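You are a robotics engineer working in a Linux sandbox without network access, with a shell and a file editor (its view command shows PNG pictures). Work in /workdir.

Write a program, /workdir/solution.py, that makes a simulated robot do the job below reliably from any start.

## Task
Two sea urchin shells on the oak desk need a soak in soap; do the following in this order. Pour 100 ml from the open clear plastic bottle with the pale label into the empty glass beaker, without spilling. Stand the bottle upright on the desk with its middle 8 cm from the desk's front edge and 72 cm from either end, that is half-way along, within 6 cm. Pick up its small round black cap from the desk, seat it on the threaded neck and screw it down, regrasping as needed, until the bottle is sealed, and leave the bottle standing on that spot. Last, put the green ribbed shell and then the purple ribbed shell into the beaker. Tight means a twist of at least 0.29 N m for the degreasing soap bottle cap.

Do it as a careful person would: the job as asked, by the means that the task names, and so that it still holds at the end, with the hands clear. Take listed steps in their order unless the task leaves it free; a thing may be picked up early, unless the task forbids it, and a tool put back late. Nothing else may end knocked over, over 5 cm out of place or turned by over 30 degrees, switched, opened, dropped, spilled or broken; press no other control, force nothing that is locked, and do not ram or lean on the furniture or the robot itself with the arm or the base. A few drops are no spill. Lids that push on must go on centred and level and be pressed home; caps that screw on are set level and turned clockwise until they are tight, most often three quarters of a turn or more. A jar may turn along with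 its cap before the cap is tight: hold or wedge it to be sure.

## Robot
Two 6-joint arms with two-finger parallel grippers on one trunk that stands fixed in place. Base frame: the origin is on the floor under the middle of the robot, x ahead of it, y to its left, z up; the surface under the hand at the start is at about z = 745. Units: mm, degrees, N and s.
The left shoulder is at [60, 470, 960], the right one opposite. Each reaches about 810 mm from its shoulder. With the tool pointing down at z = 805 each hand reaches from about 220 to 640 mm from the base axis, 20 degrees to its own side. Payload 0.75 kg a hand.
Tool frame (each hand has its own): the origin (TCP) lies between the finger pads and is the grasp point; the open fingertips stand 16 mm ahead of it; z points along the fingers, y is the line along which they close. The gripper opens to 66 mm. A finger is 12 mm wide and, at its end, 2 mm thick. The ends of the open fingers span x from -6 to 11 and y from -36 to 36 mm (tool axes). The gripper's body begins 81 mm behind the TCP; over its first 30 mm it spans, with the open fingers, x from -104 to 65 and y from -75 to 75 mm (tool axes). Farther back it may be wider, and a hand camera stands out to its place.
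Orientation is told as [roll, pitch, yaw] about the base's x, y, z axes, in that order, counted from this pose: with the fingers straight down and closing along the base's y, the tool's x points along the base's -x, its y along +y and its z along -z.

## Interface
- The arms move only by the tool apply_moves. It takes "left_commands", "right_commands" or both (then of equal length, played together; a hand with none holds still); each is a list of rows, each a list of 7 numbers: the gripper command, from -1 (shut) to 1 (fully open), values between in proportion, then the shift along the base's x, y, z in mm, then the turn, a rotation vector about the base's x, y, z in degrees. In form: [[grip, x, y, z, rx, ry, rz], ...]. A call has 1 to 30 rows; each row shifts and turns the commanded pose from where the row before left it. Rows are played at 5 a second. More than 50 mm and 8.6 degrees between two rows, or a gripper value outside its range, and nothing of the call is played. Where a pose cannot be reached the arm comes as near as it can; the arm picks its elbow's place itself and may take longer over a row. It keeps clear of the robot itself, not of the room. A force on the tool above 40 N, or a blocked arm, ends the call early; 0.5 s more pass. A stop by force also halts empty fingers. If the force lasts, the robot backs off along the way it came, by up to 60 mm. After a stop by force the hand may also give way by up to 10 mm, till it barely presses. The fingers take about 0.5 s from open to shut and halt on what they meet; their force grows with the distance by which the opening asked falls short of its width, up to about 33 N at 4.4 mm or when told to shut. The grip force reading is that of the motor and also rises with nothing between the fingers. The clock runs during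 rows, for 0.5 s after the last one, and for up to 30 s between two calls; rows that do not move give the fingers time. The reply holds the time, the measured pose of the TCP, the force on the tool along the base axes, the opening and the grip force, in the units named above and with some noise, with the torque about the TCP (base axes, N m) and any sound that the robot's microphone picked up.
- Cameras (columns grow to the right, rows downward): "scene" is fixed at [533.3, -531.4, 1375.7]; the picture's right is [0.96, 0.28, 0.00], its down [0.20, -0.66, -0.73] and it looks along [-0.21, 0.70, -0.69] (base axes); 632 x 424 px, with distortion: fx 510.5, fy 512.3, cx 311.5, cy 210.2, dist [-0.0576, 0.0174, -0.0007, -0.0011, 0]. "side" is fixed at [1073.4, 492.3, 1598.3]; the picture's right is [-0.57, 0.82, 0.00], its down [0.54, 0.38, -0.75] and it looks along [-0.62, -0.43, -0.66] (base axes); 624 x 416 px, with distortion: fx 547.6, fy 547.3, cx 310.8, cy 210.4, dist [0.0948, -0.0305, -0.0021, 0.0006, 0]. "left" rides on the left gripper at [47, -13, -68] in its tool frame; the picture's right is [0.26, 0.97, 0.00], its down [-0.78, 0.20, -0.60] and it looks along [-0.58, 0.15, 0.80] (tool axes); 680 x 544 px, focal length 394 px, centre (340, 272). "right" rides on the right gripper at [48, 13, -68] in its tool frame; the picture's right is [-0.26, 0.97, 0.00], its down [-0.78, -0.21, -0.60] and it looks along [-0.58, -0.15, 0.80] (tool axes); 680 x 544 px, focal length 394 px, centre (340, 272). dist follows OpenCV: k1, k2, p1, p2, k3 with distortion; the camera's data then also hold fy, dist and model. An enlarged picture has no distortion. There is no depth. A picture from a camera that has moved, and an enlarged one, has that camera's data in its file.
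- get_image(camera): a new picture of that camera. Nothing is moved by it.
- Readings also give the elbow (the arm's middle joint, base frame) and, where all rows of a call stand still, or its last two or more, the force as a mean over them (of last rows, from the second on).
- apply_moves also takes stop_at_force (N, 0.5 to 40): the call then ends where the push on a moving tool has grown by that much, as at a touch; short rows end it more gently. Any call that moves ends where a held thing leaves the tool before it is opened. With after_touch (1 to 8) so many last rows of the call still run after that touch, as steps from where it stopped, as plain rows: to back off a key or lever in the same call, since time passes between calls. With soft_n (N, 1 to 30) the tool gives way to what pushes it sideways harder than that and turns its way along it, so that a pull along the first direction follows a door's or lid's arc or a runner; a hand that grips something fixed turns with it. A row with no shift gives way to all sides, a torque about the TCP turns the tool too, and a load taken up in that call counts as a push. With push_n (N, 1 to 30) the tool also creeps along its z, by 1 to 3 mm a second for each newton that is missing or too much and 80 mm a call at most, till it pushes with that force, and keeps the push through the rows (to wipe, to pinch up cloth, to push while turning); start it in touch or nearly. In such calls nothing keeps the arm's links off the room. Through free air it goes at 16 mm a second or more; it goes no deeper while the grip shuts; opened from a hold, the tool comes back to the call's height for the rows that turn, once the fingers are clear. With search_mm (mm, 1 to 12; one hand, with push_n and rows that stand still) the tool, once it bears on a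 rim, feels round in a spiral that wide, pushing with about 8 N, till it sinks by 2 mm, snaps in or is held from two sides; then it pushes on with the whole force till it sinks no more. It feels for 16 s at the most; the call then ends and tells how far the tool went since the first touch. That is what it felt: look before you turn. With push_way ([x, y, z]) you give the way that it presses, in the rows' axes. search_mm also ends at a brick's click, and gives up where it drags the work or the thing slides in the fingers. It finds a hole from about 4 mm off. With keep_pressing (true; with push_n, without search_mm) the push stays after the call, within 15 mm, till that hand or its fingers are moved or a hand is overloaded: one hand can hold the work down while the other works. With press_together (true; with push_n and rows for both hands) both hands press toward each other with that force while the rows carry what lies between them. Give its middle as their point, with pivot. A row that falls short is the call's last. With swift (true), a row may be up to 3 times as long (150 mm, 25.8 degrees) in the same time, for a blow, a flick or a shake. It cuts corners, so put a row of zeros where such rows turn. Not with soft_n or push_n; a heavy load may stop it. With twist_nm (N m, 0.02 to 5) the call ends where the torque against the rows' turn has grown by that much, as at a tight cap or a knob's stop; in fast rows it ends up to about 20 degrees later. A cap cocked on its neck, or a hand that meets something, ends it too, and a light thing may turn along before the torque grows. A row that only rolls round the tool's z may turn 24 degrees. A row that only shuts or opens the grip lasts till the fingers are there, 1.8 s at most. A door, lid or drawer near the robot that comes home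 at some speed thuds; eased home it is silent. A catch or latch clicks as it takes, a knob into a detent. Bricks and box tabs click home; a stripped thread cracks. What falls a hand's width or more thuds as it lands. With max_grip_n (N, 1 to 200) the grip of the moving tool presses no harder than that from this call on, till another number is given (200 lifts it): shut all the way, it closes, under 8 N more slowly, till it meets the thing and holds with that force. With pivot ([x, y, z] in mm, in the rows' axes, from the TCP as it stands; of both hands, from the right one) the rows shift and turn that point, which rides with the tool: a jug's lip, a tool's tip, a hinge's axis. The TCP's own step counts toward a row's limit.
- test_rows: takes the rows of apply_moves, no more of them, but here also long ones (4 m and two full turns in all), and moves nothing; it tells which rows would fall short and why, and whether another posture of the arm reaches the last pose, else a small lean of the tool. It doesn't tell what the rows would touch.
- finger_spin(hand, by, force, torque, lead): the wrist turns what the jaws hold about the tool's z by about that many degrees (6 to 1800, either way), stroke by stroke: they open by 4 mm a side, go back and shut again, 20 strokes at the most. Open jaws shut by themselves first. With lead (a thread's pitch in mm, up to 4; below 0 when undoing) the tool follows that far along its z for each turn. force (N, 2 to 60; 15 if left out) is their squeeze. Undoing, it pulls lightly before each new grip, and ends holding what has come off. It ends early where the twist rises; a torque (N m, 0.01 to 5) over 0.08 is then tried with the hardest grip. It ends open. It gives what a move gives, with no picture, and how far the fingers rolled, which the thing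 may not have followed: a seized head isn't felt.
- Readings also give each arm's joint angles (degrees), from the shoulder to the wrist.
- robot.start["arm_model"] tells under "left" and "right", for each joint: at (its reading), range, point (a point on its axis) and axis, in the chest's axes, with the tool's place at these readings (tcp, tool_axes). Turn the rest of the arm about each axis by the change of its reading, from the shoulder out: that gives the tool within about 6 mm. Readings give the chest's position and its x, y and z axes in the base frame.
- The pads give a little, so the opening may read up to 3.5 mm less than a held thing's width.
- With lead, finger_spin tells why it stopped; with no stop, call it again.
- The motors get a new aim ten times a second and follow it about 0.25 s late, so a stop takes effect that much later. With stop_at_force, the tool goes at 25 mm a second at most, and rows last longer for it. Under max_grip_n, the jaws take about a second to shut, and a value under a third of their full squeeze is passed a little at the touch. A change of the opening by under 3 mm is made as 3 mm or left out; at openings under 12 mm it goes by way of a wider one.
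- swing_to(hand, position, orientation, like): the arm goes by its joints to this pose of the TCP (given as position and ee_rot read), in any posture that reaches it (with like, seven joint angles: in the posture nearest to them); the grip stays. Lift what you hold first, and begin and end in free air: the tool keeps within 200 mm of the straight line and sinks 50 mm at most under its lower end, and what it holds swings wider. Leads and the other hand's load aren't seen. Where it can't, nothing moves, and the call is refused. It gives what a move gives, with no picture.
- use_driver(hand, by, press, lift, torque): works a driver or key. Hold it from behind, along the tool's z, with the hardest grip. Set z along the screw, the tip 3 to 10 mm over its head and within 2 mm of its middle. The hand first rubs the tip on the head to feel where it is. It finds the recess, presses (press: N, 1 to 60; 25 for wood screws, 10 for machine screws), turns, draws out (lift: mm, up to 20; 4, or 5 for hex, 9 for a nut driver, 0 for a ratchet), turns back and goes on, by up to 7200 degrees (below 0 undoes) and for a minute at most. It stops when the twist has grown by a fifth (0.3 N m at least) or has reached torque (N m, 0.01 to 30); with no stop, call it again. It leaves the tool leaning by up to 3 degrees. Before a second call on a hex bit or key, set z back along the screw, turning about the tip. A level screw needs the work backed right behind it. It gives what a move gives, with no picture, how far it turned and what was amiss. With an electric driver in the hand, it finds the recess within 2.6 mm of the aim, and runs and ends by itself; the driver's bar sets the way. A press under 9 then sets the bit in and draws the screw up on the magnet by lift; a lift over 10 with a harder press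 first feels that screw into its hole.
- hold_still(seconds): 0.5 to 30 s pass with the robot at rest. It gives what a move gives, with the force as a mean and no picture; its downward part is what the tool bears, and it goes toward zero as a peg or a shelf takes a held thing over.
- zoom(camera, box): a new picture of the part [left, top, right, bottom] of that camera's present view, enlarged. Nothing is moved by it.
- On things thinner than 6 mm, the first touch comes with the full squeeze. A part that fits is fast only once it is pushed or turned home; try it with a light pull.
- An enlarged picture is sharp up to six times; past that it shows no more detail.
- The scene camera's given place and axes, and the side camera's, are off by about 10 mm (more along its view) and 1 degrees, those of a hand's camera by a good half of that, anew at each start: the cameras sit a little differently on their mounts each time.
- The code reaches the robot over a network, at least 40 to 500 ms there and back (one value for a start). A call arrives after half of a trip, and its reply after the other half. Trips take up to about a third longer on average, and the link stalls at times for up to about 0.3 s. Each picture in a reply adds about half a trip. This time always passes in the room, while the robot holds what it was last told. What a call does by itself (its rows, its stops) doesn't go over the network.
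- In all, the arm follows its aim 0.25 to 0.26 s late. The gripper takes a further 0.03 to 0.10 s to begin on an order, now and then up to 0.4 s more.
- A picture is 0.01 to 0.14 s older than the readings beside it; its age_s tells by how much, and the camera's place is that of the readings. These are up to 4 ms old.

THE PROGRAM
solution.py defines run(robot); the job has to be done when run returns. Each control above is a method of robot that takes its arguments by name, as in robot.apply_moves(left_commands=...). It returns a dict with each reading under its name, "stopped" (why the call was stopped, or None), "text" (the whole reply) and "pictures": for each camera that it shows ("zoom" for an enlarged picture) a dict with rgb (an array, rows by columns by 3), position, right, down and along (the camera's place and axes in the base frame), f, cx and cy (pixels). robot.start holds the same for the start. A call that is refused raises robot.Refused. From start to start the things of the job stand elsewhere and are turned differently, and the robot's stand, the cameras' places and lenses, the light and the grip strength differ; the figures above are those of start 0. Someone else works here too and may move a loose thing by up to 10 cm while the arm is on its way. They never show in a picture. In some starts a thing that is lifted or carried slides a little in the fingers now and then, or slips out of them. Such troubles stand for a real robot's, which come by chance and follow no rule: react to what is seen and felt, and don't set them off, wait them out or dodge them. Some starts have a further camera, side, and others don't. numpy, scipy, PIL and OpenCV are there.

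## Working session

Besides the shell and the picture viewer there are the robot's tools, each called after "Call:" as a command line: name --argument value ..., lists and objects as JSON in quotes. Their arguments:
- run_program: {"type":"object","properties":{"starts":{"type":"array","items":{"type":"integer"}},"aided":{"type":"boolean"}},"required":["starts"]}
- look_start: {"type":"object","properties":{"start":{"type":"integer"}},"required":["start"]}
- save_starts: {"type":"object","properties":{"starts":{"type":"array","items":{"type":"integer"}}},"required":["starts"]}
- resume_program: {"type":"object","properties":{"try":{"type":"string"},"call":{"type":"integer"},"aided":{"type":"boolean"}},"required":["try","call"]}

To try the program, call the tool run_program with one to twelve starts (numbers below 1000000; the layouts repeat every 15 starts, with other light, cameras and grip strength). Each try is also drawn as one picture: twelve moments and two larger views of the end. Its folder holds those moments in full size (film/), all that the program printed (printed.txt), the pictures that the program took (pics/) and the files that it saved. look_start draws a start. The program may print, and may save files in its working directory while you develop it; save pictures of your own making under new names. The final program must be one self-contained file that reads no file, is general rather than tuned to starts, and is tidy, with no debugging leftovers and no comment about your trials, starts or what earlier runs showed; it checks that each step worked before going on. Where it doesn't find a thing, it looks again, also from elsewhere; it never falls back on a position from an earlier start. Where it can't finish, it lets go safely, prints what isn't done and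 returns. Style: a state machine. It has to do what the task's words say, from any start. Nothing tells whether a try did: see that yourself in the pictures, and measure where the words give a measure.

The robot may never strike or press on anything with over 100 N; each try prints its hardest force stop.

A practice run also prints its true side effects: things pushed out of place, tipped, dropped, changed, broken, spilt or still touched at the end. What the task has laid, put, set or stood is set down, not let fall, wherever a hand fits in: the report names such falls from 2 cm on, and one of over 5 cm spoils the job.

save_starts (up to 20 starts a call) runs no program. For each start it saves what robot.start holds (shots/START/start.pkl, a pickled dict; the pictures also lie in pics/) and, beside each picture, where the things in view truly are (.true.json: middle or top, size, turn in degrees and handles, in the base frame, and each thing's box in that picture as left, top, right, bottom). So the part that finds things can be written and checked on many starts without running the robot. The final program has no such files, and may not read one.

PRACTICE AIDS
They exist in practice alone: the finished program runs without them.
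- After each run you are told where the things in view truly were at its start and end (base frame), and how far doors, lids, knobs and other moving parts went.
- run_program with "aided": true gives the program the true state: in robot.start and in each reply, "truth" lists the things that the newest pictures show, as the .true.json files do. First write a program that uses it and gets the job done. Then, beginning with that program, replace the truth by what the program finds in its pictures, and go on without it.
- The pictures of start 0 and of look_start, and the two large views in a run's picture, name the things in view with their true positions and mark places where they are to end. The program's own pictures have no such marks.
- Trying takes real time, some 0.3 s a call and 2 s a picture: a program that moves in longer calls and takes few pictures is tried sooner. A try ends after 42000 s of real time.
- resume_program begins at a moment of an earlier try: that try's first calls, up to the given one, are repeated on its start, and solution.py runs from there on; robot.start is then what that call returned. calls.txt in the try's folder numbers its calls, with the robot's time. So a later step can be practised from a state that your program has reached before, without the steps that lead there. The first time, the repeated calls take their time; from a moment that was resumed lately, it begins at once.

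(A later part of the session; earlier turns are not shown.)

```bash
cd /workdir && ls && wc -l src/*.py dev/*.py && cat src/p00_head.py src/p10_geom.py src/p20_arm.py
```

```text
dev
pics
runs
shots
solution.py
src
start0
tools
view
    25 src/p00_head.py
   149 src/p10_geom.py
   154 src/p20_arm.py
   108 src/p30_calib.py
    97 src/p40_rig.py
   211 src/p50_sight.py
   168 src/p60_world.py
   163 src/p70_crew.py
   130 src/p75_hold.py
    94 src/p78_handle.py
   233 src/p80_pour.py
   130 src/p85_cap.py
    86 src/p88_shell.py
   238 src/p90_job.py
    11 dev/cal_all.py
    50 dev/errs.py
    33 dev/fit.py
    37 dev/kin.py
    97 dev/lib.py
     8 dev/mkcache.py
    90 dev/sfm.py
    12 dev/t_cal.py
    19 dev/t_crop.py
    44 dev/t_desk.py
     7 dev/t_edge.py
     9 dev/t_find.py
     5 dev/t_gauge.py
    17 dev/t_grip.py
    10 dev/t_head.py
    21 dev/t_kin.py
    18 dev/t_map.py
    16 dev/t_obj.py
    19 dev/t_obs.py
    16 dev/t_plan.py
     6 dev/t_plan2.py
    13 dev/t_plate.py
    28 dev/t_prof.py
     7 dev/t_pv.py
    14 dev/t_pv2.py
    16 dev/t_reach.py
    52 dev/t_rich.py
     9 dev/t_rim.py
     5 dev/t_show.py
    12 dev/t_unroll.py
    14 dev/t_w.py
  2701 total
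"""Pour soap into a beaker, stand and cap the bottle, and put two shells in to soak.

The hand cameras first calibrate the arms (the zero errors of the joints and the
cameras' mounts), so that things can be measured and reached to about a millimetre.
A state machine (class Job) then does the steps in turn and checks each of them.
Units are mm, degrees, N and ml; places are in the robot's base frame.
"""
import collections
import contextlib
import copy
import itertools
from dataclasses import dataclass

import cv2
import numpy as np
from scipy import ndimage, sparse
from scipy.optimize import least_squares
from scipy.sparse.csgraph import dijkstra
from scipy.spatial.distance import cdist
from scipy.spatial.transform import Rotation


POUR_ML = 100.0
DESK_HEIGHT, DESK_LENGTH = 745.0, 1440.0
SPOT_DEPTH = 80.0           # the bottle is to stand this far from the desk's front edge

# ---------------------------------------------------------------------------
# Geometry
# ---------------------------------------------------------------------------

UP = np.array([0.0, 0.0, 1.0])
LEVEL = np.eye(3)[:2]                       # the two level directions
TOOL_DOWN = np.diag([-1.0, 1.0, -1.0])      # the tool's axes at orientation [0, 0, 0]


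def axis_turn(axis, angle):
    """Rotation about base axis 0, 1 or 2; angle may be an array."""
    angle = np.radians(angle)
    cos, sin = np.cos(angle), np.sin(angle)
    i, j = (axis + 1) % 3, (axis + 2) % 3
    turn = np.zeros(np.shape(angle) + (3, 3))
    turn[..., axis, axis] = 1.0
    turn[..., i, i] = turn[..., j, j] = cos
    turn[..., j, i], turn[..., i, j] = sin, -sin
    return turn


def from_rotvec(vector):
    return Rotation.from_rotvec(np.array(vector, float), degrees=True).as_matrix()


def to_rotvec(turn):
    return Rotation.from_matrix(turn).as_rotvec(degrees=True)


def flipped(matrix):
    return np.swapaxes(matrix, -1, -2)


def unit(vector):
    return vector / np.maximum(np.linalg.norm(vector, axis=-1, keepdims=True), 1e-9)


def heading(angle):
    """Level unit vector at this angle from the base's x."""
    angle = np.radians(angle)
    return np.stack([np.cos(angle), np.sin(angle), np.zeros_like(angle)], axis=-1)


def bearing(vector):
    return np.degrees(np.arctan2(vector[..., 1], vector[..., 0]))


def wrapped(angle):
    return (angle + 180.0) % 360.0 - 180.0


def level_distance(a, b):
    return np.linalg.norm((np.asarray(a) - b)[..., :2], axis=-1)


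def tool_axes(azimuth, dip, roll=0.0):
    """Axes of a tool that points towards azimuth, dip below level, rolled about its z."""
    return axis_turn(2, azimuth) @ axis_turn(1, dip - 90.0) @ TOOL_DOWN @ axis_turn(2, roll)


def grid(*values):
    """Every combination of the given values, as one flat array for each."""
    return [part.ravel() for part in np.meshgrid(*map(np.float64, values), indexing="ij")]


class Kinematics:
    """Closed-form kinematics of one arm. Joint vectors have six angles, counted the
    same way round on both arms; all methods also take stacks of them."""

    USED = [0, 1, 3, 4, 5, 6]               # of the seven joint readings
    FLANGE = np.array([[0.0, 0.0, 1.0], [0.0, 1.0, 0.0], [-1.0, 0.0, 0.0]])

    def __init__(self, model, chest):
        points = np.array(model["point"]) + chest
        self.shoulder, elbow, wrist = points[1], points[3], points[5]
        mirror = np.sign(model["axis"][0][2])
        self.signs = np.array([mirror, 1.0, 1.0, mirror, 1.0, mirror])
        self.limits = np.sort(np.array(model["range"])[self.USED] * self.signs[:, None])
        self.upper_arm = np.linalg.norm(elbow - self.shoulder)
        self.forearm = np.linalg.norm(wrist - elbow)
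        self.hand = np.linalg.norm(np.array(model["tcp"]) + chest - wrist)
        lean = np.degrees(np.arccos((elbow - self.shoulder)[2] / self.upper_arm))
        ahead = (elbow - self.shoulder) @ heading(mirror * model["at"][0])
        self.crank = np.copysign(lean, ahead) - model["at"][1]

    def from_reading(self, angles):
        return np.array(angles, float)[self.USED] * self.signs

    def to_reading(self, joints):
        return np.insert(joints * self.signs, 2, 0.0).tolist()

    def chain(self, joints):
        """TCP, tool axes, and the elbow's and the wrist's places."""
        joints = np.moveaxis(np.asarray(joints, float), -1, 0)
        waist = axis_turn(2, joints[0])
        upper = waist @ axis_turn(1, joints[1] + self.crank)
        fore = waist @ axis_turn(1, joints[1] + joints[2] - 90.0)
        elbow = self.shoulder + self.upper_arm * upper[..., 2]
        wrist = elbow + self.forearm * fore[..., 0]
        axes = (fore @ axis_turn(0, joints[3]) @ axis_turn(1, joints[4])
                @ axis_turn(0, joints[5]) @ self.FLANGE)
        return wrist + self.hand * axes[..., 2], axes, elbow, wrist

    def forward(self, joints):
        return self.chain(joints)[:2]

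    def inverse(self, place, axes, bend=1.0):
        """Elbow-up joints (NaN out of reach); bend is the sign of the wrist's bend."""
        span = place - self.hand * axes[..., 2] - self.shoulder
        out, far = np.hypot(span[..., 0], span[..., 1]), np.linalg.norm(span, axis=-1)
        a, b = self.upper_arm, self.forearm
        with np.errstate(invalid="ignore"):
            at_shoulder = np.degrees(np.arccos((a * a + far * far - b * b) / (2 * a * far)))
            at_elbow = np.degrees(np.arccos((a * a + b * b - far * far) / (2 * a * b)))
        waist = bearing(span)
        shoulder = np.degrees(np.arctan2(out, span[..., 2])) - at_shoulder - self.crank
        elbow = 180.0 - at_elbow + self.crank
        fore = axis_turn(2, waist) @ axis_turn(1, shoulder + elbow - 90.0)
        rest = flipped(fore) @ axes @ self.FLANGE.T
        roll = np.arctan2(bend * rest[..., 1, 0], -bend * rest[..., 2, 0])
        pitch = bend * np.arccos(np.clip(rest[..., 0, 0], -1.0, 1.0))
        spin = np.arctan2(bend * rest[..., 0, 1], bend * rest[..., 0, 2])
        return np.stack([waist, shoulder, elbow, *np.degrees([roll, pitch, spin])], axis=-1)

    def straight(self, poses, bend):
        """Closely spaced joints on the straight lines through these (place, axes)."""
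        parts = []
        for (start, start_axes), (end, end_axes) in zip(poses, poses[1:]):
            turn = to_rotvec(end_axes @ start_axes.T)
            count = int(max(np.linalg.norm(end - start), 2.0 * np.linalg.norm(turn)) / 6.0) + 2
            share = np.linspace(0.0, 1.0, count)[1:, None]
            parts.append(self.inverse(start + share * (end - start),
                                      from_rotvec(share * turn) @ start_axes, bend))
        return np.vstack(parts)

    def weight_torques(self, joints):
        """Rough torque (N m) that the arm's own weight puts on each joint."""
        _, axes, elbow, wrist = self.chain(joints)
        hinge = heading(joints[0] + 90.0)
        along = unit(wrist - elbow)
        spindles = [UP, hinge, hinge, along, from_rotvec(along * joints[3]) @ hinge, axes[:, 2]]
        pivots = [self.shoulder, self.shoulder, elbow, wrist, wrist, wrist]
        masses = [(0.0, self.shoulder), (0.8, 0.32 * self.shoulder + 0.68 * elbow),
                  (0.8, 0.65 * elbow + 0.35 * wrist), (0.3, 0.16 * elbow + 0.84 * wrist),
                  (0.4, wrist + 47.0 * axes[:, 2]), (0.85, wrist + axes @ [-20.0, 0.0, 115.0])]
        return np.array([sum(-9.81e-3 * kg * np.cross(at - pivots[j], UP) @ spindles[j]
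                             for kg, at in masses[j:]) for j in range(6)])


# ---------------------------------------------------------------------------
# Arms and cameras
# ---------------------------------------------------------------------------

NO_LOAD = np.zeros((0, 4))
BEST_SIGHT = np.array([18.0, 0.0, 16.0])    # the hand's camera looks past this, tool axes


class Setback(Exception):
    """A step did not work; the state machine decides how to go on."""


class Missing(Setback):
    """A thing is not where it was thought to be."""

    def __init__(self, name, how="is no longer where it was"):
        super().__init__(f"the {name} {how}")
        self.name = name


class Arm:
    """What is known of one arm: its readings, its calibration and its last order.

    The joints are soft and sticky, so each order leads the wanted angle by the joint's
    sag and friction. What that estimate misses is learnt from the readings."""

    SAG = np.array([0.0, 0.13, 0.075, 0.4, 0.3, 0.0])           # degrees per N m
    STICK = np.array([0.10, 0.45, 0.38, 0.13, 0.18, 0.14])      # degrees
    STICK_PER_LOAD = np.array([0.0, 0.055, 0.0, 0.0, 0.0, 0.0])

    def __init__(self, name, start):
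        self.name = name
        self.side = 1.0 if name == "left" else -1.0
        self.kin = Kinematics(start["arm_model"][name], np.array(start["chest position"]))
        self.zero = np.zeros(6)             # true joint angles less the readings
        self.mount = np.zeros(6)            # the camera's true shift and turn, tool axes
        self.grip = 1.0
        self.hold = None                    # how a held thing sits in the fingers
        self.home = self.kin.inverse(np.array([300.0, self.side * 480.0, 1100.0]), TOOL_DOWN)
        self.way = np.ones(6)               # which way each joint last moved
        self.extra_lead = np.zeros((2, 6))  # learnt, for moving down and up
        self.read(start)
        self.resync()
        place, axes = self.pose
        self.read_camera = (start["pictures"][name]["position"] - place) @ axes

    def read(self, reply):
        self.read_place = np.array(reply[self.name + "_position"], float)
        self.width = reply[self.name + "_width"]
        self.force = np.array(reply.get(self.name + "_mean force", reply[self.name + "_force"]))
        self.moment = np.array(reply[self.name + "_moment"])
        motor = self.kin.from_reading(reply[self.name + "_joint angles"])
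        places = self.kin.forward(motor + np.vstack([np.zeros(6), 0.1 * np.eye(6)]))[0]
        slopes = (places[1:] - places[0]).T / 0.1
        self.motor = motor + np.linalg.pinv(slopes) @ (self.read_place - places[0])

    def resync(self):
        """Takes up the order anew after the robot has changed it by itself."""
        self.order = self.motor - self.SAG * self.kin.weight_torques(self.motor)

    @property
    def joints(self):
        return self.motor + self.zero

    @property
    def pose(self):
        return self.kin.forward(self.joints)

    @property
    def load(self):
        """Balls over what the hand holds, tool axes."""
        return self.hold.load if self.hold else NO_LOAD

    @property
    def camera(self):
        """The camera's place in tool axes."""
        return self.read_camera + self.mount[:3]

    def solve(self, place, axes):
        """Joints for this pose in the arm's present posture."""
        return self.kin.inverse(place, axes, np.sign(self.joints[4]))

    def lead(self, motor, way):
        weight = self.kin.weight_torques(motor)
        stick = self.STICK + self.STICK_PER_LOAD * np.abs(weight)
        return way * stick - self.SAG * weight + np.where(way > 0, *self.extra_lead[::-1])

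    def orders_along(self, path):
        """The orders that make the joints follow a path of true angles."""
        orders, last = [], self.motor
        for motor in np.asarray(path) - self.zero:
            moves = np.abs(motor - last) > 0.03
            self.way = np.where(moves, np.sign(motor - last), self.way)
            last = np.where(moves, motor, last)
            orders.append(motor + self.lead(motor, self.way))
        return np.array(orders)

    def learn(self):
        """Called at rest in free air: keeps what the last lead lacked."""
        missed = self.order - self.motor - self.lead(self.motor, self.way)
        self.extra_lead[(self.way > 0).astype(int), np.arange(6)] += 0.8 * missed

    def rows(self, orders):
        """Rows of apply_moves that lead from the last order through these."""
        places, axes = self.kin.forward(np.vstack([self.order, orders]))
        turns = to_rotvec(axes[1:] @ flipped(axes[:-1]))
        grips = np.full((len(orders), 1), self.grip)
        return np.hstack([grips, np.diff(places, axis=0), turns]).tolist()

    def true_camera(self, motor, origin, axes, errors=None):
        """Where the hand's camera truly is, given its place as read (also for stacks)."""
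        zero, mount = (self.zero, self.mount) if errors is None else (errors[:6], errors[6:])
        read_place, read_axes = self.kin.forward(motor)
        place, tool = self.kin.forward(motor + zero)
        offset = np.einsum("...ji,...j->...i", read_axes, origin - read_place) + mount[:3]
        return (place + np.einsum("...ij,...j->...i", tool, offset),
                tool @ from_rotvec(mount[3:]) @ flipped(read_axes) @ axes)


class View:
    """One picture with its pinhole camera."""

    def __init__(self, picture, arm=None):
        self.rgb = np.ascontiguousarray(picture["rgb"])
        self.focal = np.array([picture["f"], picture.get("fy", picture["f"])], float)
        self.centre = np.array([picture["cx"], picture["cy"]]) - 0.5
        if np.any(picture.get("dist", 0.0)):
            matrix = np.vstack([np.column_stack([np.diag(self.focal), self.centre]), UP])
            self.rgb = cv2.undistort(self.rgb, matrix, np.array(picture["dist"], float))
        axes = np.column_stack([picture["right"], picture["down"], picture["along"]])
        self.read_origin = np.array(picture["position"], float)
        self.read_axes = Rotation.from_matrix(axes).as_matrix()
        self.arm = arm
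        if arm:
            self.motor, self.width = arm.motor, arm.width
        self.place()

    def place(self):
        """Sets the camera's pose from the arm's present calibration."""
        self.origin, self.axes, self.tones = self.read_origin, self.read_axes, None
        if self.arm:
            self.origin, self.axes = self.arm.true_camera(self.motor, self.origin, self.axes)

    def project(self, points):
        local = (np.asarray(points, float) - self.origin) @ self.axes
        depth = local[..., 2:]
        return np.where(depth > 1.0, local[..., :2] / np.maximum(depth, 1.0) * self.focal
                        + self.centre, -1e5)

    def local_rays(self, pixels):
        flat = (np.asarray(pixels, float) - self.centre) / self.focal
        return unit(np.concatenate([flat, np.ones_like(flat[..., :1])], axis=-1))
```

```bash
cd /workdir && cat src/p30_calib.py src/p40_rig.py
```

```text
# ---------------------------------------------------------------------------
# Self-calibration
# ---------------------------------------------------------------------------

# How far off things may be: six joint zeros, then the camera's shift and turn.
ERROR_SPREAD = np.array([0.5, 0.4, 0.5, 2.0, 2.0, 5.0, 7.0, 7.0, 8.0, 0.6, 0.6, 0.6])


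def features(view):
    grey = cv2.createCLAHE(2.0, (6, 6)).apply(cv2.cvtColor(view.rgb, cv2.COLOR_RGB2GRAY))
    sift = cv2.SIFT_create(2500, contrastThreshold=0.015, enable_precise_upscale=True)
    points, looks = sift.detectAndCompute(grey, None)
    if len(points) < 2:
        return np.zeros((2, 2)), np.zeros((2, 128), np.float32)
    return np.array([p.pt for p in points]), np.sqrt(looks / looks.sum(axis=1, keepdims=True))


def matched_rays(one, other, found_one, found_other, most=40):
    """Camera rays of the spots that two views share, or None if there are too few."""
    likeness = found_one[1] @ found_other[1].T
    index = np.arange(len(likeness))
    best = likeness.argmax(axis=1)
    mutual = likeness.argmax(axis=0)[best] == index
    first = likeness[index, best]
    likeness[index, best] = -1.0
    good = mutual & (1.0 - first < 0.64 * (1.0 - likeness.max(axis=1)))
    pixels_a, pixels_b = found_one[0][good], found_other[0][best[good]]
    rays_a, rays_b = one.local_rays(pixels_a), other.local_rays(pixels_b)
    skew = np.cross(rays_a @ one.axes.T, rays_b @ other.axes.T) @ unit(other.origin - one.origin)
    on_fingers = np.linalg.norm(pixels_a - pixels_b, axis=1) < 4.0
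    keep = (np.abs(skew) < 0.2) & ~on_fingers
    rays_a, rays_b, pixels_a = rays_a[keep], rays_b[keep], pixels_a[keep]
    if len(rays_a) < 12:
        return None
    _, fits = cv2.findEssentialMat(rays_a[:, :2] / rays_a[:, 2:], rays_b[:, :2] / rays_b[:, 2:],
                                   np.eye(3), cv2.USAC_MAGSAC, 0.999, 1.5 / one.focal[0])
    if fits is None or fits.sum() < 12:
        return None
    # Spread the chosen matches over the picture: one from each cell first.
    fits = np.flatnonzero(fits)
    cells = (pixels_a[fits] // 50) @ [1, 100]
    rank = np.array([np.sum(cells[:k] == cells[k]) for k in range(len(cells))])
    chosen = fits[np.argsort(rank, kind="stable")[:most]]
    return rays_a[chosen], rays_b[chosen]


class Calibration:
    """Finds both arms' errors from the spots that pictures of the hand cameras share:
    with the right errors, the two rays to each spot meet."""

    def __init__(self, arms):
        self.arms = arms
        self.views, self.found, self.pairs = [], [], []
        self.covariance = np.diag(np.tile(ERROR_SPREAD, 2) ** 2)

    def add(self, view):
        found = features(view)
        for k, other in enumerate(self.views):
            if np.linalg.norm(other.origin - view.origin) > 20.0:
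                rays = matched_rays(other, view, self.found[k], found)
                if rays:
                    self.pairs.append((np.full(len(rays[0]), k),
                                       np.full(len(rays[0]), len(self.views)), *rays))
        self.views.append(view)
        self.found.append(found)

    def solve(self):
        if not self.pairs:
            return
        first, second, rays_a, rays_b = map(np.concatenate, zip(*self.pairs))
        motor = np.array([v.motor for v in self.views])
        read_origin = np.array([v.read_origin for v in self.views])
        read_axes = np.array([v.read_axes for v in self.views])
        spread = np.tile(ERROR_SPREAD, 2)

        def misses(scaled):
            origin, axes = read_origin.copy(), read_axes.copy()
            for arm, errors in zip(self.arms, (scaled * spread).reshape(2, -1)):
                own = np.array([v.arm is arm for v in self.views])
                origin[own], axes[own] = arm.true_camera(motor[own], origin[own], axes[own], errors)
            a = np.einsum("nij,nj->ni", axes[first], rays_a)
            b = np.einsum("nij,nj->ni", axes[second], rays_b)
            base = unit(origin[second] - origin[first])
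            off_a, off_b = np.cross(base, a), np.cross(base, b)
            slope = np.sqrt(np.sum(off_a ** 2 + off_b ** 2, axis=1))
            return np.degrees(np.sum(off_a * b, axis=1) / np.maximum(slope, 0.1))

        scaled = np.zeros(len(spread))
        for reach in np.r_[np.geomspace(4.0, 0.1, 12), [0.1] * 4]:
            miss = misses(scaled)
            slopes = np.column_stack([(misses(scaled + step) - miss) / 1e-3
                                      for step in 1e-3 * np.eye(len(spread))])
            weight = 1.0 / (4.0 * (reach ** 2 + miss ** 2))
            normal = slopes.T @ (slopes * weight[:, None]) + np.eye(len(spread))
            scaled -= np.linalg.solve(normal, slopes.T @ (weight * miss) + scaled)
        self.covariance = np.linalg.inv(normal) * np.outer(spread, spread)
        self.agreement = np.mean(np.abs(miss) < 0.25)
        for arm, errors in zip(self.arms, (scaled * spread).reshape(2, -1)):
            arm.zero, arm.mount = errors[:6], errors[6:]
        for view in self.views:
            view.place()

    def doubt(self, arm):
        """How well (mm) the fingertips' place is known as seen from the arm's camera."""
        first = 12 * self.arms.index(arm)
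        return np.sqrt(np.diag(self.covariance)[first + 6:first + 9].max())


# ---------------------------------------------------------------------------
# Moving and looking
# ---------------------------------------------------------------------------

class Rig:
    """The robot's controls in terms of true joint angles and true camera poses."""

    def __init__(self, robot):
        self.robot = robot
        self.arms = [Arm(name, robot.start) for name in ("left", "right")]
        self.reply = robot.start

    def other(self, arm):
        return self.arms[1 - self.arms.index(arm)]

    def call(self, control, **arguments):
        try:
            self.reply = getattr(self.robot, control)(**arguments)
        except self.robot.Refused as refusal:
            raise Setback(f"{control} was refused: {refusal}") from None
        for arm in self.arms:
            arm.read(self.reply)
        return self.reply

    def send(self, arm, orders, rest=0, **options):
        """Plays orders, then rest rows at the last one. Returns why it stopped, if it did."""
        run_up = np.linspace(arm.order, orders[0], int(np.abs(orders[0] - arm.order).max() / 9) + 2)
        orders = np.vstack([run_up[1:-1], orders, np.tile(orders[-1], (rest, 1))])
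        for first in range(0, len(orders), 30):
            part = orders[first:first + 30]
            reply = self.call("apply_moves", **{arm.name + "_commands": arm.rows(part)}, **options)
            arm.order = part[-1]
            if reply["stopped"]:
                arm.resync()
                if "left the tool" in reply["stopped"] and arm.hold:
                    raise Missing(arm.hold.name, "has slipped out of the fingers")
                return reply["stopped"]
        return None

    def follow(self, arm, path, speed=30.0, rest=1, **options):
        """Moves through the joint angles of path, at up to speed mm a row."""
        path = np.vstack([arm.joints, path])
        fine = np.vstack([np.linspace(a, b, 8, endpoint=False) for a, b in zip(path, path[1:])]
                         + [path[-1:]])
        travel = np.linalg.norm(np.diff(arm.kin.forward(fine)[0], axis=0), axis=1)
        swing = np.abs(np.diff(fine, axis=0))
        swing = np.maximum(swing.max(axis=1), to_turned(arm.kin.forward(fine)[1]))
        along = np.r_[0.0, np.cumsum(np.maximum(travel, 4.5 * swing) + 1e-6)]
        count = int(np.ceil(along[-1] / speed + 1.0))
        pace = np.minimum(np.minimum(np.arange(count) + 1, count - np.arange(count)), 2)
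        stations = np.cumsum(pace) / pace.sum() * along[-1]
        steps = np.column_stack([np.interp(stations, along, column) for column in fine.T])
        stopped = self.send(arm, arm.orders_along(steps), rest, **options)
        if stopped and not options:
            raise Setback(f"the {arm.name} arm was stopped: {stopped}")
        return stopped

    def settle(self, arm, joints, within=0.8):
        """Corrects the arm, in free air, until its tool is within so many mm of the aim."""
        place, axes = arm.kin.forward(joints)
        for _ in range(6):
            arm.learn()
            now_place, now_axes = arm.pose
            if (np.linalg.norm(now_place - place) < within
                    and np.linalg.norm(to_rotvec(now_axes @ axes.T)) < 0.6 * within):
                return
            self.send(arm, arm.orders_along([joints]), rest=3)

    def pause(self, seconds):
        self.call("hold_still", seconds=seconds)

    def set_grip(self, arm, opening, force=200.0):
        """Opens the fingers to so many mm; 0 shuts them on what they meet."""
        arm.grip = float(np.clip(opening / 33.0 - 1.0, -1.0, 1.0))
        self.send(arm, arm.order[None], rest=6 if opening == 0 else 3, max_grip_n=force)

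    def look(self, arm):
        return View(self.robot.get_image(camera=arm.name)["pictures"][arm.name], arm)

    def zoom(self, view, points):
        """An enlarged picture of these points, from the hand camera that took view."""
        pixels = view.project(points)
        size = view.rgb.shape[1::-1]
        half = np.maximum(np.ptp(pixels, axis=0) / 2.0 + 4.0, np.array(size) / 12.0)
        middle = (pixels.min(axis=0) + pixels.max(axis=0)) / 2.0
        box = np.clip([middle - half, middle + half], 0, size)
        if np.any(box[1] - box[0] < 30.0):
            return view
        reply = self.robot.zoom(camera=view.arm.name, box=box.astype(int).ravel().tolist())
        return View(reply["pictures"]["zoom"], view.arm)


def to_turned(axes):
    """Angles between the successive orientations of a stack."""
    return np.linalg.norm(to_rotvec(axes[1:] @ flipped(axes[:-1])), axis=1)
```

```bash
cd /workdir && cat src/p50_sight.py src/p60_world.py
```

```text
# ---------------------------------------------------------------------------
# Finding things
# ---------------------------------------------------------------------------

# Cross-sections of a finger of the open gripper: z, x from and to, y from and to.
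FINGER = [(16, -2, 8, 33, 35), (0, -9, 11, 33, 42), (-30, -21, 17, 36, 54),
          (-50, -28, 26, 38, 60), (-66, -21, 19, 38, 60)]


def unhidden(view):
    """Mask of the pixels that the hand's own fingers do not hide."""
    mask = np.ones(view.rgb.shape[:2], np.uint8)
    place, axes = view.arm.kin.forward(view.motor + view.arm.zero)
    corners = np.array([(x, y + view.width / 2.0 - 33.0, z + 1.0) for z, x0, x1, y0, y1 in FINGER
                        for x in (x0 - 1, x1 + 1) for y in (y0 - 1, y1 + 1)])
    for side in (1, -1):
        local = (place + (corners * [1, side, 1]) @ axes.T - view.origin) @ view.axes
        pixels = local[:, :2] / np.maximum(local[:, 2:], 5.0) * view.focal + view.centre
        cv2.fillConvexPoly(mask, cv2.convexHull(pixels.astype(np.int32)), 0)
    return mask > 0


def tones(view):
    """Log brightness, log red/green and log blue/green; NaN behind the fingers."""
    if view.tones is None:
        logs = np.log(cv2.GaussianBlur(view.rgb.astype(np.float32), (0, 0), 0.7) + 8.0)
        red, green, blue = np.moveaxis(logs, -1, 0)
        view.tones = np.dstack([0.4 * red + 0.45 * green + 0.15 * blue, red - green, blue - green])
        view.tones[~unhidden(view)] = np.nan
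    return view.tones


def sampled(image, pixels):
    """The image at these pixels (an array of rows of them); NaN outside it."""
    return cv2.remap(image, pixels.astype(np.float32), None, cv2.INTER_LINEAR,
                     borderValue=(np.nan,) * 4)


def circle(radius, count, axis=UP):
    first = unit(np.cross(axis, heading(30.0) if abs(axis[2]) > 0.7 else UP))
    spokes = heading(np.arange(count) * 360.0 / count)
    return radius * spokes @ np.array([first, np.cross(axis, first), axis])


def darkness(tone):
    return -tone[..., 0]


def blackness(tone):
    return 0.7 * (tone[..., 2] - tone[..., 1] - tone[..., 0])


def greenness(tone):
    return -2.0 * (0.55 * tone[..., 1] + 0.45 * tone[..., 2])


def purpleness(tone):
    return np.minimum(-greenness(tone), 2.0 * tone[..., 2] + 0.2).clip(-0.1)


class Ring:
    """A thin dark ring, by which a clear thing is found."""

    all_round = 0.3                 # the extra weight of its faintest quarter
    spans = (4.0, 1.2, 0.4)         # how far each round of the fit searches

    def __init__(self, height, radius, gap, least_fit):
        self.height, self.radius, self.least_fit = height, radius, least_fit
        self.radii = (radius - gap, radius, radius + gap)
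        self.shade = darkness

    @staticmethod
    def contrast(inner, on, outer):
        return np.tanh((on - np.maximum(inner, outer)).clip(-0.03) / 0.3)

    def probes(self, view, centre, axis, span):
        return [circle(radius, 48, axis) for radius in self.radii]


class Lump:
    """A solid round thing that stands out by its shade. Its profile lists radius and
    height above the middle."""

    all_round = 2.0
    spans = (10.0, 3.5, 1.2, 0.4)

    def __init__(self, height, profile, shade, least_fit):
        self.height, self.profile, self.shade, self.least_fit = height, profile, shade, least_fit
        self.radius = max(radius for radius, _ in profile)
        self.radii = (0.0, 0.65 * self.radius, self.radius + 10.0)

    @staticmethod
    def contrast(inner, on, outer):
        return np.tanh((np.minimum(inner, on) - outer).clip(-0.1) / 0.6)

    def probes(self, view, centre, axis, span):
        """Points just inside and just outside the outline that this view has of it."""
        surface = np.vstack([circle(r, 90, axis) + z * axis for r, z in self.profile])
        outward = circle(1.0, 48, unit(centre - view.origin))
        outline = surface[(unit(centre + surface - view.origin) @ outward.T).argmax(axis=0)]
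        gap = max(0.4 * span, np.linalg.norm(centre - view.origin) / view.focal[0])
        return [outline - 2.0 * gap * outward, outline - gap * outward, outline + gap * outward]


def scan(shape, views, low, high, z, step=1.25):
    """The few places, in a level rectangle at height z, where the views show the shape
    best, each with its score."""
    pad = int(shape.radii[-1] / step) + 2
    xs, ys = (np.arange(a - pad * step, b + pad * step, step) for a, b in zip(low, high))
    places = np.dstack([*np.meshgrid(xs, ys, indexing="ij"), np.full((len(xs), len(ys)), z)])
    shifts = [np.round(circle(radius / step, 16)[:, :2]).astype(int) + pad for radius in shape.radii]
    rows, cols = len(xs) - 2 * pad, len(ys) - 2 * pad
    total, seen = np.zeros((2, 16, rows, cols), np.float32)
    for view in views:
        laid = sampled(shape.shade(tones(view)), view.project(places))
        laid[level_distance(places, view.origin) > 1.7 * (view.origin[2] - z)] = np.nan
        for k, spoke in enumerate(zip(*shifts)):
            score = shape.contrast(*(laid[i:i + rows, j:j + cols] for i, j in spoke))
            known = ~np.isnan(score)
            np.add(total[k], score, out=total[k], where=known)
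            seen[k] += known
    spokes = np.sort(total / (seen + 1.0), axis=0)
    score = spokes.mean(axis=0) + shape.all_round * spokes[:4].mean(axis=0)
    peaks = (score == ndimage.maximum_filter(score, 25)) & (score > 0.65 * score.max())
    found = zip(places[pad:-pad, pad:-pad][peaks], score[peaks])
    return sorted(found, key=lambda peak: -peak[1])[:3]


def refine(shape, views, centre, axis=UP, free=LEVEL):
    """Shifts the shape along the free directions until it fits the views best. Gives its
    place, how well it fits (up to 1), and how many whole outlines of it were in sight."""
    steps = np.column_stack(grid(*[np.linspace(-1.0, 1.0, 9)] * len(free))) @ free
    for span in shape.spans:
        trials = centre + span * steps
        scores = np.hstack([shape.contrast(*(
            shape.shade(sampled(tones(view), view.project(trials[:, None] + probe)))
            for probe in shape.probes(view, centre, axis, span))) for view in views])
        seen = np.sum(~np.isnan(scores), axis=1)
        fit = np.nansum(scores, axis=1) / (seen + 4.0)
        centre = trials[fit.argmax()]
    return centre, fit.max(), seen[fit.argmax()] / 48.0


def shell_profile(radius, height):
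    lift = np.radians(np.arange(-60.0, 91.0, 15.0))
    return list(zip(radius * np.cos(lift), height / 2.0 * np.sin(lift)))


SHAPES = {"purple shell": Lump(12.0, shell_profile(21.0, 25.0), purpleness, 0.2),
          "green shell": Lump(11.5, shell_profile(20.0, 24.0), greenness, 0.12),
          "cap": Lump(8.0, [(17.0, -8.0), (17.0, 8.0)], blackness, 0.3),
          "bottle": Ring(142.0, 15.3, 2.6, 0.2),
          "beaker": Ring(94.3, 34.8, 2.8, 0.12)}


def warmth_at(view, places):
    """How much like oak these places look; NaN where the robot's plate hides them."""
    warmth = cv2.GaussianBlur(tones(view)[..., 1] - tones(view)[..., 2], (0, 0), 1.0)
    laid = sampled(warmth, view.project(places))
    drop = view.origin[2] - places[..., 2]
    over = view.origin + (places - view.origin) * ((view.origin[2] - PLATE[1, 2]) / drop)[..., None]
    hidden = ((np.minimum(over[..., 0], places[..., 0]) < PLATE[1, 0] + 15.0)
              & (np.abs(over[..., 1]) < PLATE[1, 1] + 15.0))
    laid[hidden | (level_distance(places, view.origin) > 3.0 * drop)] = np.nan
    return laid


def seen_mean(values):
    """Mean over the views that show a value; near 0 where few do."""
    return np.nansum(values, axis=0) / (np.sum(~np.isnan(values), axis=0) + 0.5)


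def front_edge(views, things, z):
    """The strongest straight border of oak in front of the things: a point on it, and
    the direction into the desk."""
    xs, ys = np.arange(0.0, 1100.0, 5.0), np.arange(-800.0, 900.0, 5.0)
    places = np.dstack([*np.meshgrid(xs, ys, indexing="ij"), np.full((len(xs), len(ys)), z)])
    slopes = seen_mean([np.tanh(np.array(np.gradient(warmth_at(v, places))) / 0.08) for v in views])
    steep = np.hypot(*slopes) > 0.1
    lines = []
    for inward in heading(np.arange(-75.0, 75.0, 0.5)):
        nearest = things[np.argmin(things @ inward)]
        bins = np.round((nearest - places[steep]) @ inward / 5.0).astype(int)
        votes = np.bincount(bins.clip(0, 70), slopes[:, steep].T @ inward[:2], 71)
        best = 1 + votes[1:-1].argmax()
        lines.append((votes[best], nearest - (5.0 * best - 4.0) * inward, inward))
    _, point, inward = max(lines, key=lambda line: line[0])
    return np.r_[point[:2], z], inward


def edge_middle(views, point, inward):
    """The middle of the desk's front edge, and whether an end of it was clearly seen.
    The given point of the edge has oak on both sides of it."""
    along = np.arange(-1600.0, 1600.0, 5.0)
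    stations = point + along[:, None] * np.cross(UP, inward)
    places = stations + np.array([10.0, 18.0, 26.0])[:, None, None] * inward
    warmth = np.array([warmth_at(view, places).mean(axis=0) for view in views])
    for arm in {view.arm for view in views}:
        own = np.array([view.arm is arm for view in views])
        warmth[own] -= np.nanmedian(warmth[own][:, np.abs(along) < 400.0])
    oak = seen_mean(np.clip(2.0 + warmth / 0.14, -1.0, 1.0))
    rise = np.tanh((np.roll(warmth, -2, axis=1) - np.roll(warmth, 2, axis=1)) / 0.25)
    half = int(DESK_LENGTH / 10.0)
    ends = np.array([np.roll(seen_mean(rise), half), -np.roll(seen_mean(rise), -half)])
    fit = np.convolve(oak, np.ones(2 * half + 1), "same") + 30.0 * ends.sum(axis=0)
    best = fit.argmax()
    rival = fit[np.abs(along - along[best]) > 30.0].max()
    log("edge", ends[:, best], fit[best] - rival)
    return stations[best], ends[:, best].max() > 0.55 and fit[best] > rival + 10.0


# ---------------------------------------------------------------------------
# Keeping clear
# ---------------------------------------------------------------------------

# Balls (x, y, z, radius) that cover one open finger and the rest of the hand, tool axes.
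FINGER_BALLS = np.array([(3, 35, 12, 5), (1, 38, 0, 9), (7, 42, -17, 10), (-7, 42, -17, 10),
                         (10, 46, -35, 11), (-13, 46, -35, 11), (14, 49, -54, 13),
                         (-17, 49, -54, 13), (8, 49, -70, 14), (-9, 49, -70, 14)], float)
HAND_BALLS = np.array([(-2, y, -93, 26) for y in (-54, -27, 0, 27, 54)]
                      + [(-5, 0, -125, 35), (-7, 0, -160, 35), (0, 0, -200, 42),
                         (-85, 0, -113, 31), (-50, 0, -120, 20)], float)
# Upright cylinders (radius, height) that cover each thing.
SOLIDS = {"bottle": [(30, 115), (24, 132), (17, 162)], "beaker": [(39, 95)], "cap": [(17, 16)],
          "green shell": [(21, 24)], "purple shell": [(22, 25)]}
PLATE = np.array([(-230, -595, 785), (190, 595, 835)], float)   # the arms stand on it
FLAT_CLUTTER = 18.0         # height of keyboards, mats and papers
WORK_DEPTH = 490.0          # tall office things stand farther from the front edge than this
LEAST_ELBOW = 37.0          # with a straighter arm, friction reads as a large force
UNREACHABLE = -1000.0


@dataclass
class Desk:
    spot: np.ndarray        # where the bottle is to stand
    inward: np.ndarray

    def depth(self, points):
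        """How far these points lie behind the front edge."""
        return (points - self.spot) @ self.inward + SPOT_DEPTH

    def point(self, along, depth):
        """The points so far to the left of the desk's middle and behind its front edge."""
        return (self.spot + np.multiply.outer(along, np.cross(UP, self.inward))
                + np.multiply.outer(depth - SPOT_DEPTH, self.inward))


class World:
    """Where things stand, and which poses and paths keep clear of them."""

    def __init__(self, arms):
        self.arms = arms
        self.top = DESK_HEIGHT
        self.desk = None
        self.places = {}    # the middle of the foot of each thing that stands on the desk
        self.random = np.random.default_rng(0)

    def plausible(self, name, place):
        """Whether the thing can be there: on the desk, and not inside another thing."""
        return ((self.desk is None or 0.0 < self.desk.depth(place) < WORK_DEPTH - 100.0)
                and all(level_distance(place, foot) > 25.0 for other, foot in self.places.items()
                        if other != name))

    def imagined(self, name, foot):
        """The world as it would be with the thing standing at foot."""
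        world = copy.copy(self)
        world.places = {**self.places, name: foot}
        return world

    @staticmethod
    def balls(arm, joints, opening=None, load=None):
        """Centres and radii of balls over the arm, and how many of them, at the head of
        the list, belong to its fingers and their load."""
        finger = FINGER_BALLS + [0, (arm.width if opening is None else opening) / 2 - 33, 0, 0]
        load = arm.load if load is None else load
        camera = np.r_[arm.camera + [4.0, 0.0, -9.0], 18.0]
        local = np.vstack([finger, finger * [1, -1, 1, 1], load, HAND_BALLS, camera])
        place, axes, elbow, wrist = (part[..., None, :] for part in arm.kin.chain(joints))
        share = np.linspace(0.0, 0.85, 6)[:, None]
        centres = np.concatenate([place + local[:, :3] @ flipped(axes[..., 0, :]),
                                  elbow + share * (wrist - elbow),
                                  elbow + 0.6 * share * (arm.kin.shoulder - elbow)], axis=-2)
        return centres, np.r_[local[:, 3], [38.0] * 6, [45.0] * 6], 2 * len(finger) + len(load)

    def gaps(self, centres, radii, ignore=(), crowd=None):
        """How far each ball is from the nearest thing, or ball of the crowd."""
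        gap = np.linalg.norm(centres - centres.clip(*PLATE), axis=-1)
        for name, foot in self.places.items():
            if name not in ignore:
                apart = level_distance(centres, foot)
                for radius, height in SOLIDS[name]:
                    out, up = apart - radius, centres[..., 2] - foot[2] - height
                    gap = np.minimum(gap, np.hypot(out.clip(0), up.clip(0)))
        if crowd is not None:
            apart = cdist(np.nan_to_num(centres).reshape(-1, 3), crowd[0].reshape(-1, 3))
            sizes = np.broadcast_to(crowd[1], crowd[0].shape[:-1]).ravel()
            gap = np.minimum(gap, (apart - sizes).min(axis=1).reshape(gap.shape))
        return gap - radii

    def crowd(self, arm):
        """The balls of the other arm as it stands."""
        other = self.arms[1 - self.arms.index(arm)]
        return self.balls(other, other.joints)

    def room(self, arm, joints, opening=None, load=None, ignore=(), low=False, crowd=None):
        """The least clearance of the arm in each of these postures. With low, the fingers
        and their load may come down to the desk."""
        lowest, highest = arm.kin.limits.T
        fits = np.all((joints > lowest + 2.5) & (joints < highest - 2.5), axis=-1)
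        fits &= (joints[..., 2] > LEAST_ELBOW) & (np.abs(joints[..., 0]) < 110.0)
        centres, radii, tips = self.balls(arm, joints[fits], opening, load)
        floor = 2.0 * (centres[..., 2] - radii - self.top - FLAT_CLUTTER)   # known best
        if low:
            floor[..., :tips] = np.inf
        gap = np.minimum(self.gaps(centres, radii, ignore, crowd), floor)
        if self.desk:
            gap = np.minimum(gap, WORK_DEPTH - self.desk.depth(centres) - radii)
        room = np.full(fits.shape, UNREACHABLE)
        room[fits] = gap.min(axis=-1)
        return room

    def route(self, arm, goal, ignore=()):
        """Postures that lead the arm to goal through free air, or None."""
        crowd = self.crowd(arm)
        ends = np.array([arm.joints, goal])
        room = self.room(arm, ends, ignore=ignore, crowd=crowd)
        if room[1] < 0.0:
            return None
        margin = min(25.0, room.min() - 3.0)
        raised = ends[:, None] - np.outer([5.0, 12.0, 24.0], [0, 1, 0, 0, 0, 0])
        share = self.random.random((80, 1))
        strewn = (raised[0, 2] + share * (raised[1, 2] - raised[0, 2])
                  + self.random.normal(0.0, 1.0, (80, 6)) * [20, 20, 25, 15, 25, 15])
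        extra = np.vstack([*raised, arm.home, strewn])
        nodes = np.vstack([ends, extra[self.room(arm, extra, ignore=ignore, crowd=crowd) > margin]])
        lengths = joint_distance(nodes[:, None], nodes) + 5.0
        for _ in range(300):
            total, before = dijkstra(lengths, indices=1, return_predecessors=True)
            if np.isinf(total[0]):
                break
            chain = [0]
            while chain[-1] != 1:
                chain.append(before[chain[-1]])
            for a, b in zip(chain, chain[1:]):
                line = np.linspace(nodes[a], nodes[b], int(lengths[a, b] / 1.5) + 2)[1:]
                if self.room(arm, line, ignore=ignore, crowd=crowd).min() < margin:
                    lengths[a, b] = lengths[b, a] = np.inf
                    break
            else:
                return nodes[chain[1:]]
        return None

    def vantages(self, arm, target, distances, elevations, ignore=(), crowd=None, breadth=15.0):
        """Free postures from which the arm's camera has a clear sight of target, and the
        camera's place in each. Elevation is the angle by which the sight slopes down."""
        crowd = self.crowd(arm) if crowd is None else crowd
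        azimuth, elevation, distance, spin, bend = grid(
            np.arange(-180, 180, 15), elevations, distances, np.arange(-150, 151, 30), (1, -1))
        sight = tool_axes(azimuth, elevation, spin)
        aside = np.cross(unit(BEST_SIGHT - arm.camera), UP)
        axes = sight @ from_rotvec(unit(aside) * np.degrees(np.arcsin(np.linalg.norm(aside))))
        eyes = target - distance[:, None] * sight[..., 2]
        joints = arm.kin.inverse(eyes - axes @ arm.camera, axes, bend)
        keep = ((joints[:, 2] > LEAST_ELBOW + 8.0) & (np.abs(joints[:, 3]) < 100.0)
                & (np.abs(joints[:, 4]) > 12.0) & (eyes[:, 0] > PLATE[1, 0]))
        joints, eyes = joints[keep], eyes[keep]
        keep = self.room(arm, joints, crowd=crowd) > 30.0
        joints, eyes = joints[keep], eyes[keep]
        short = np.linspace(35.0, np.linalg.norm(target - eyes, axis=1), 14).T     # of the target
        line = target + short[..., None] * unit(eyes - target)[:, None]
        radii = breadth * (1.0 - short / short[:, -1:])
        keep = self.gaps(line, radii, ignore, crowd).min(axis=-1) > 0.0
        return joints[keep], eyes[keep]


def joint_distance(a, b):
    return np.linalg.norm((a - b) * [1.0, 1.0, 0.8, 0.5, 0.5, 0.3], axis=-1)
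```

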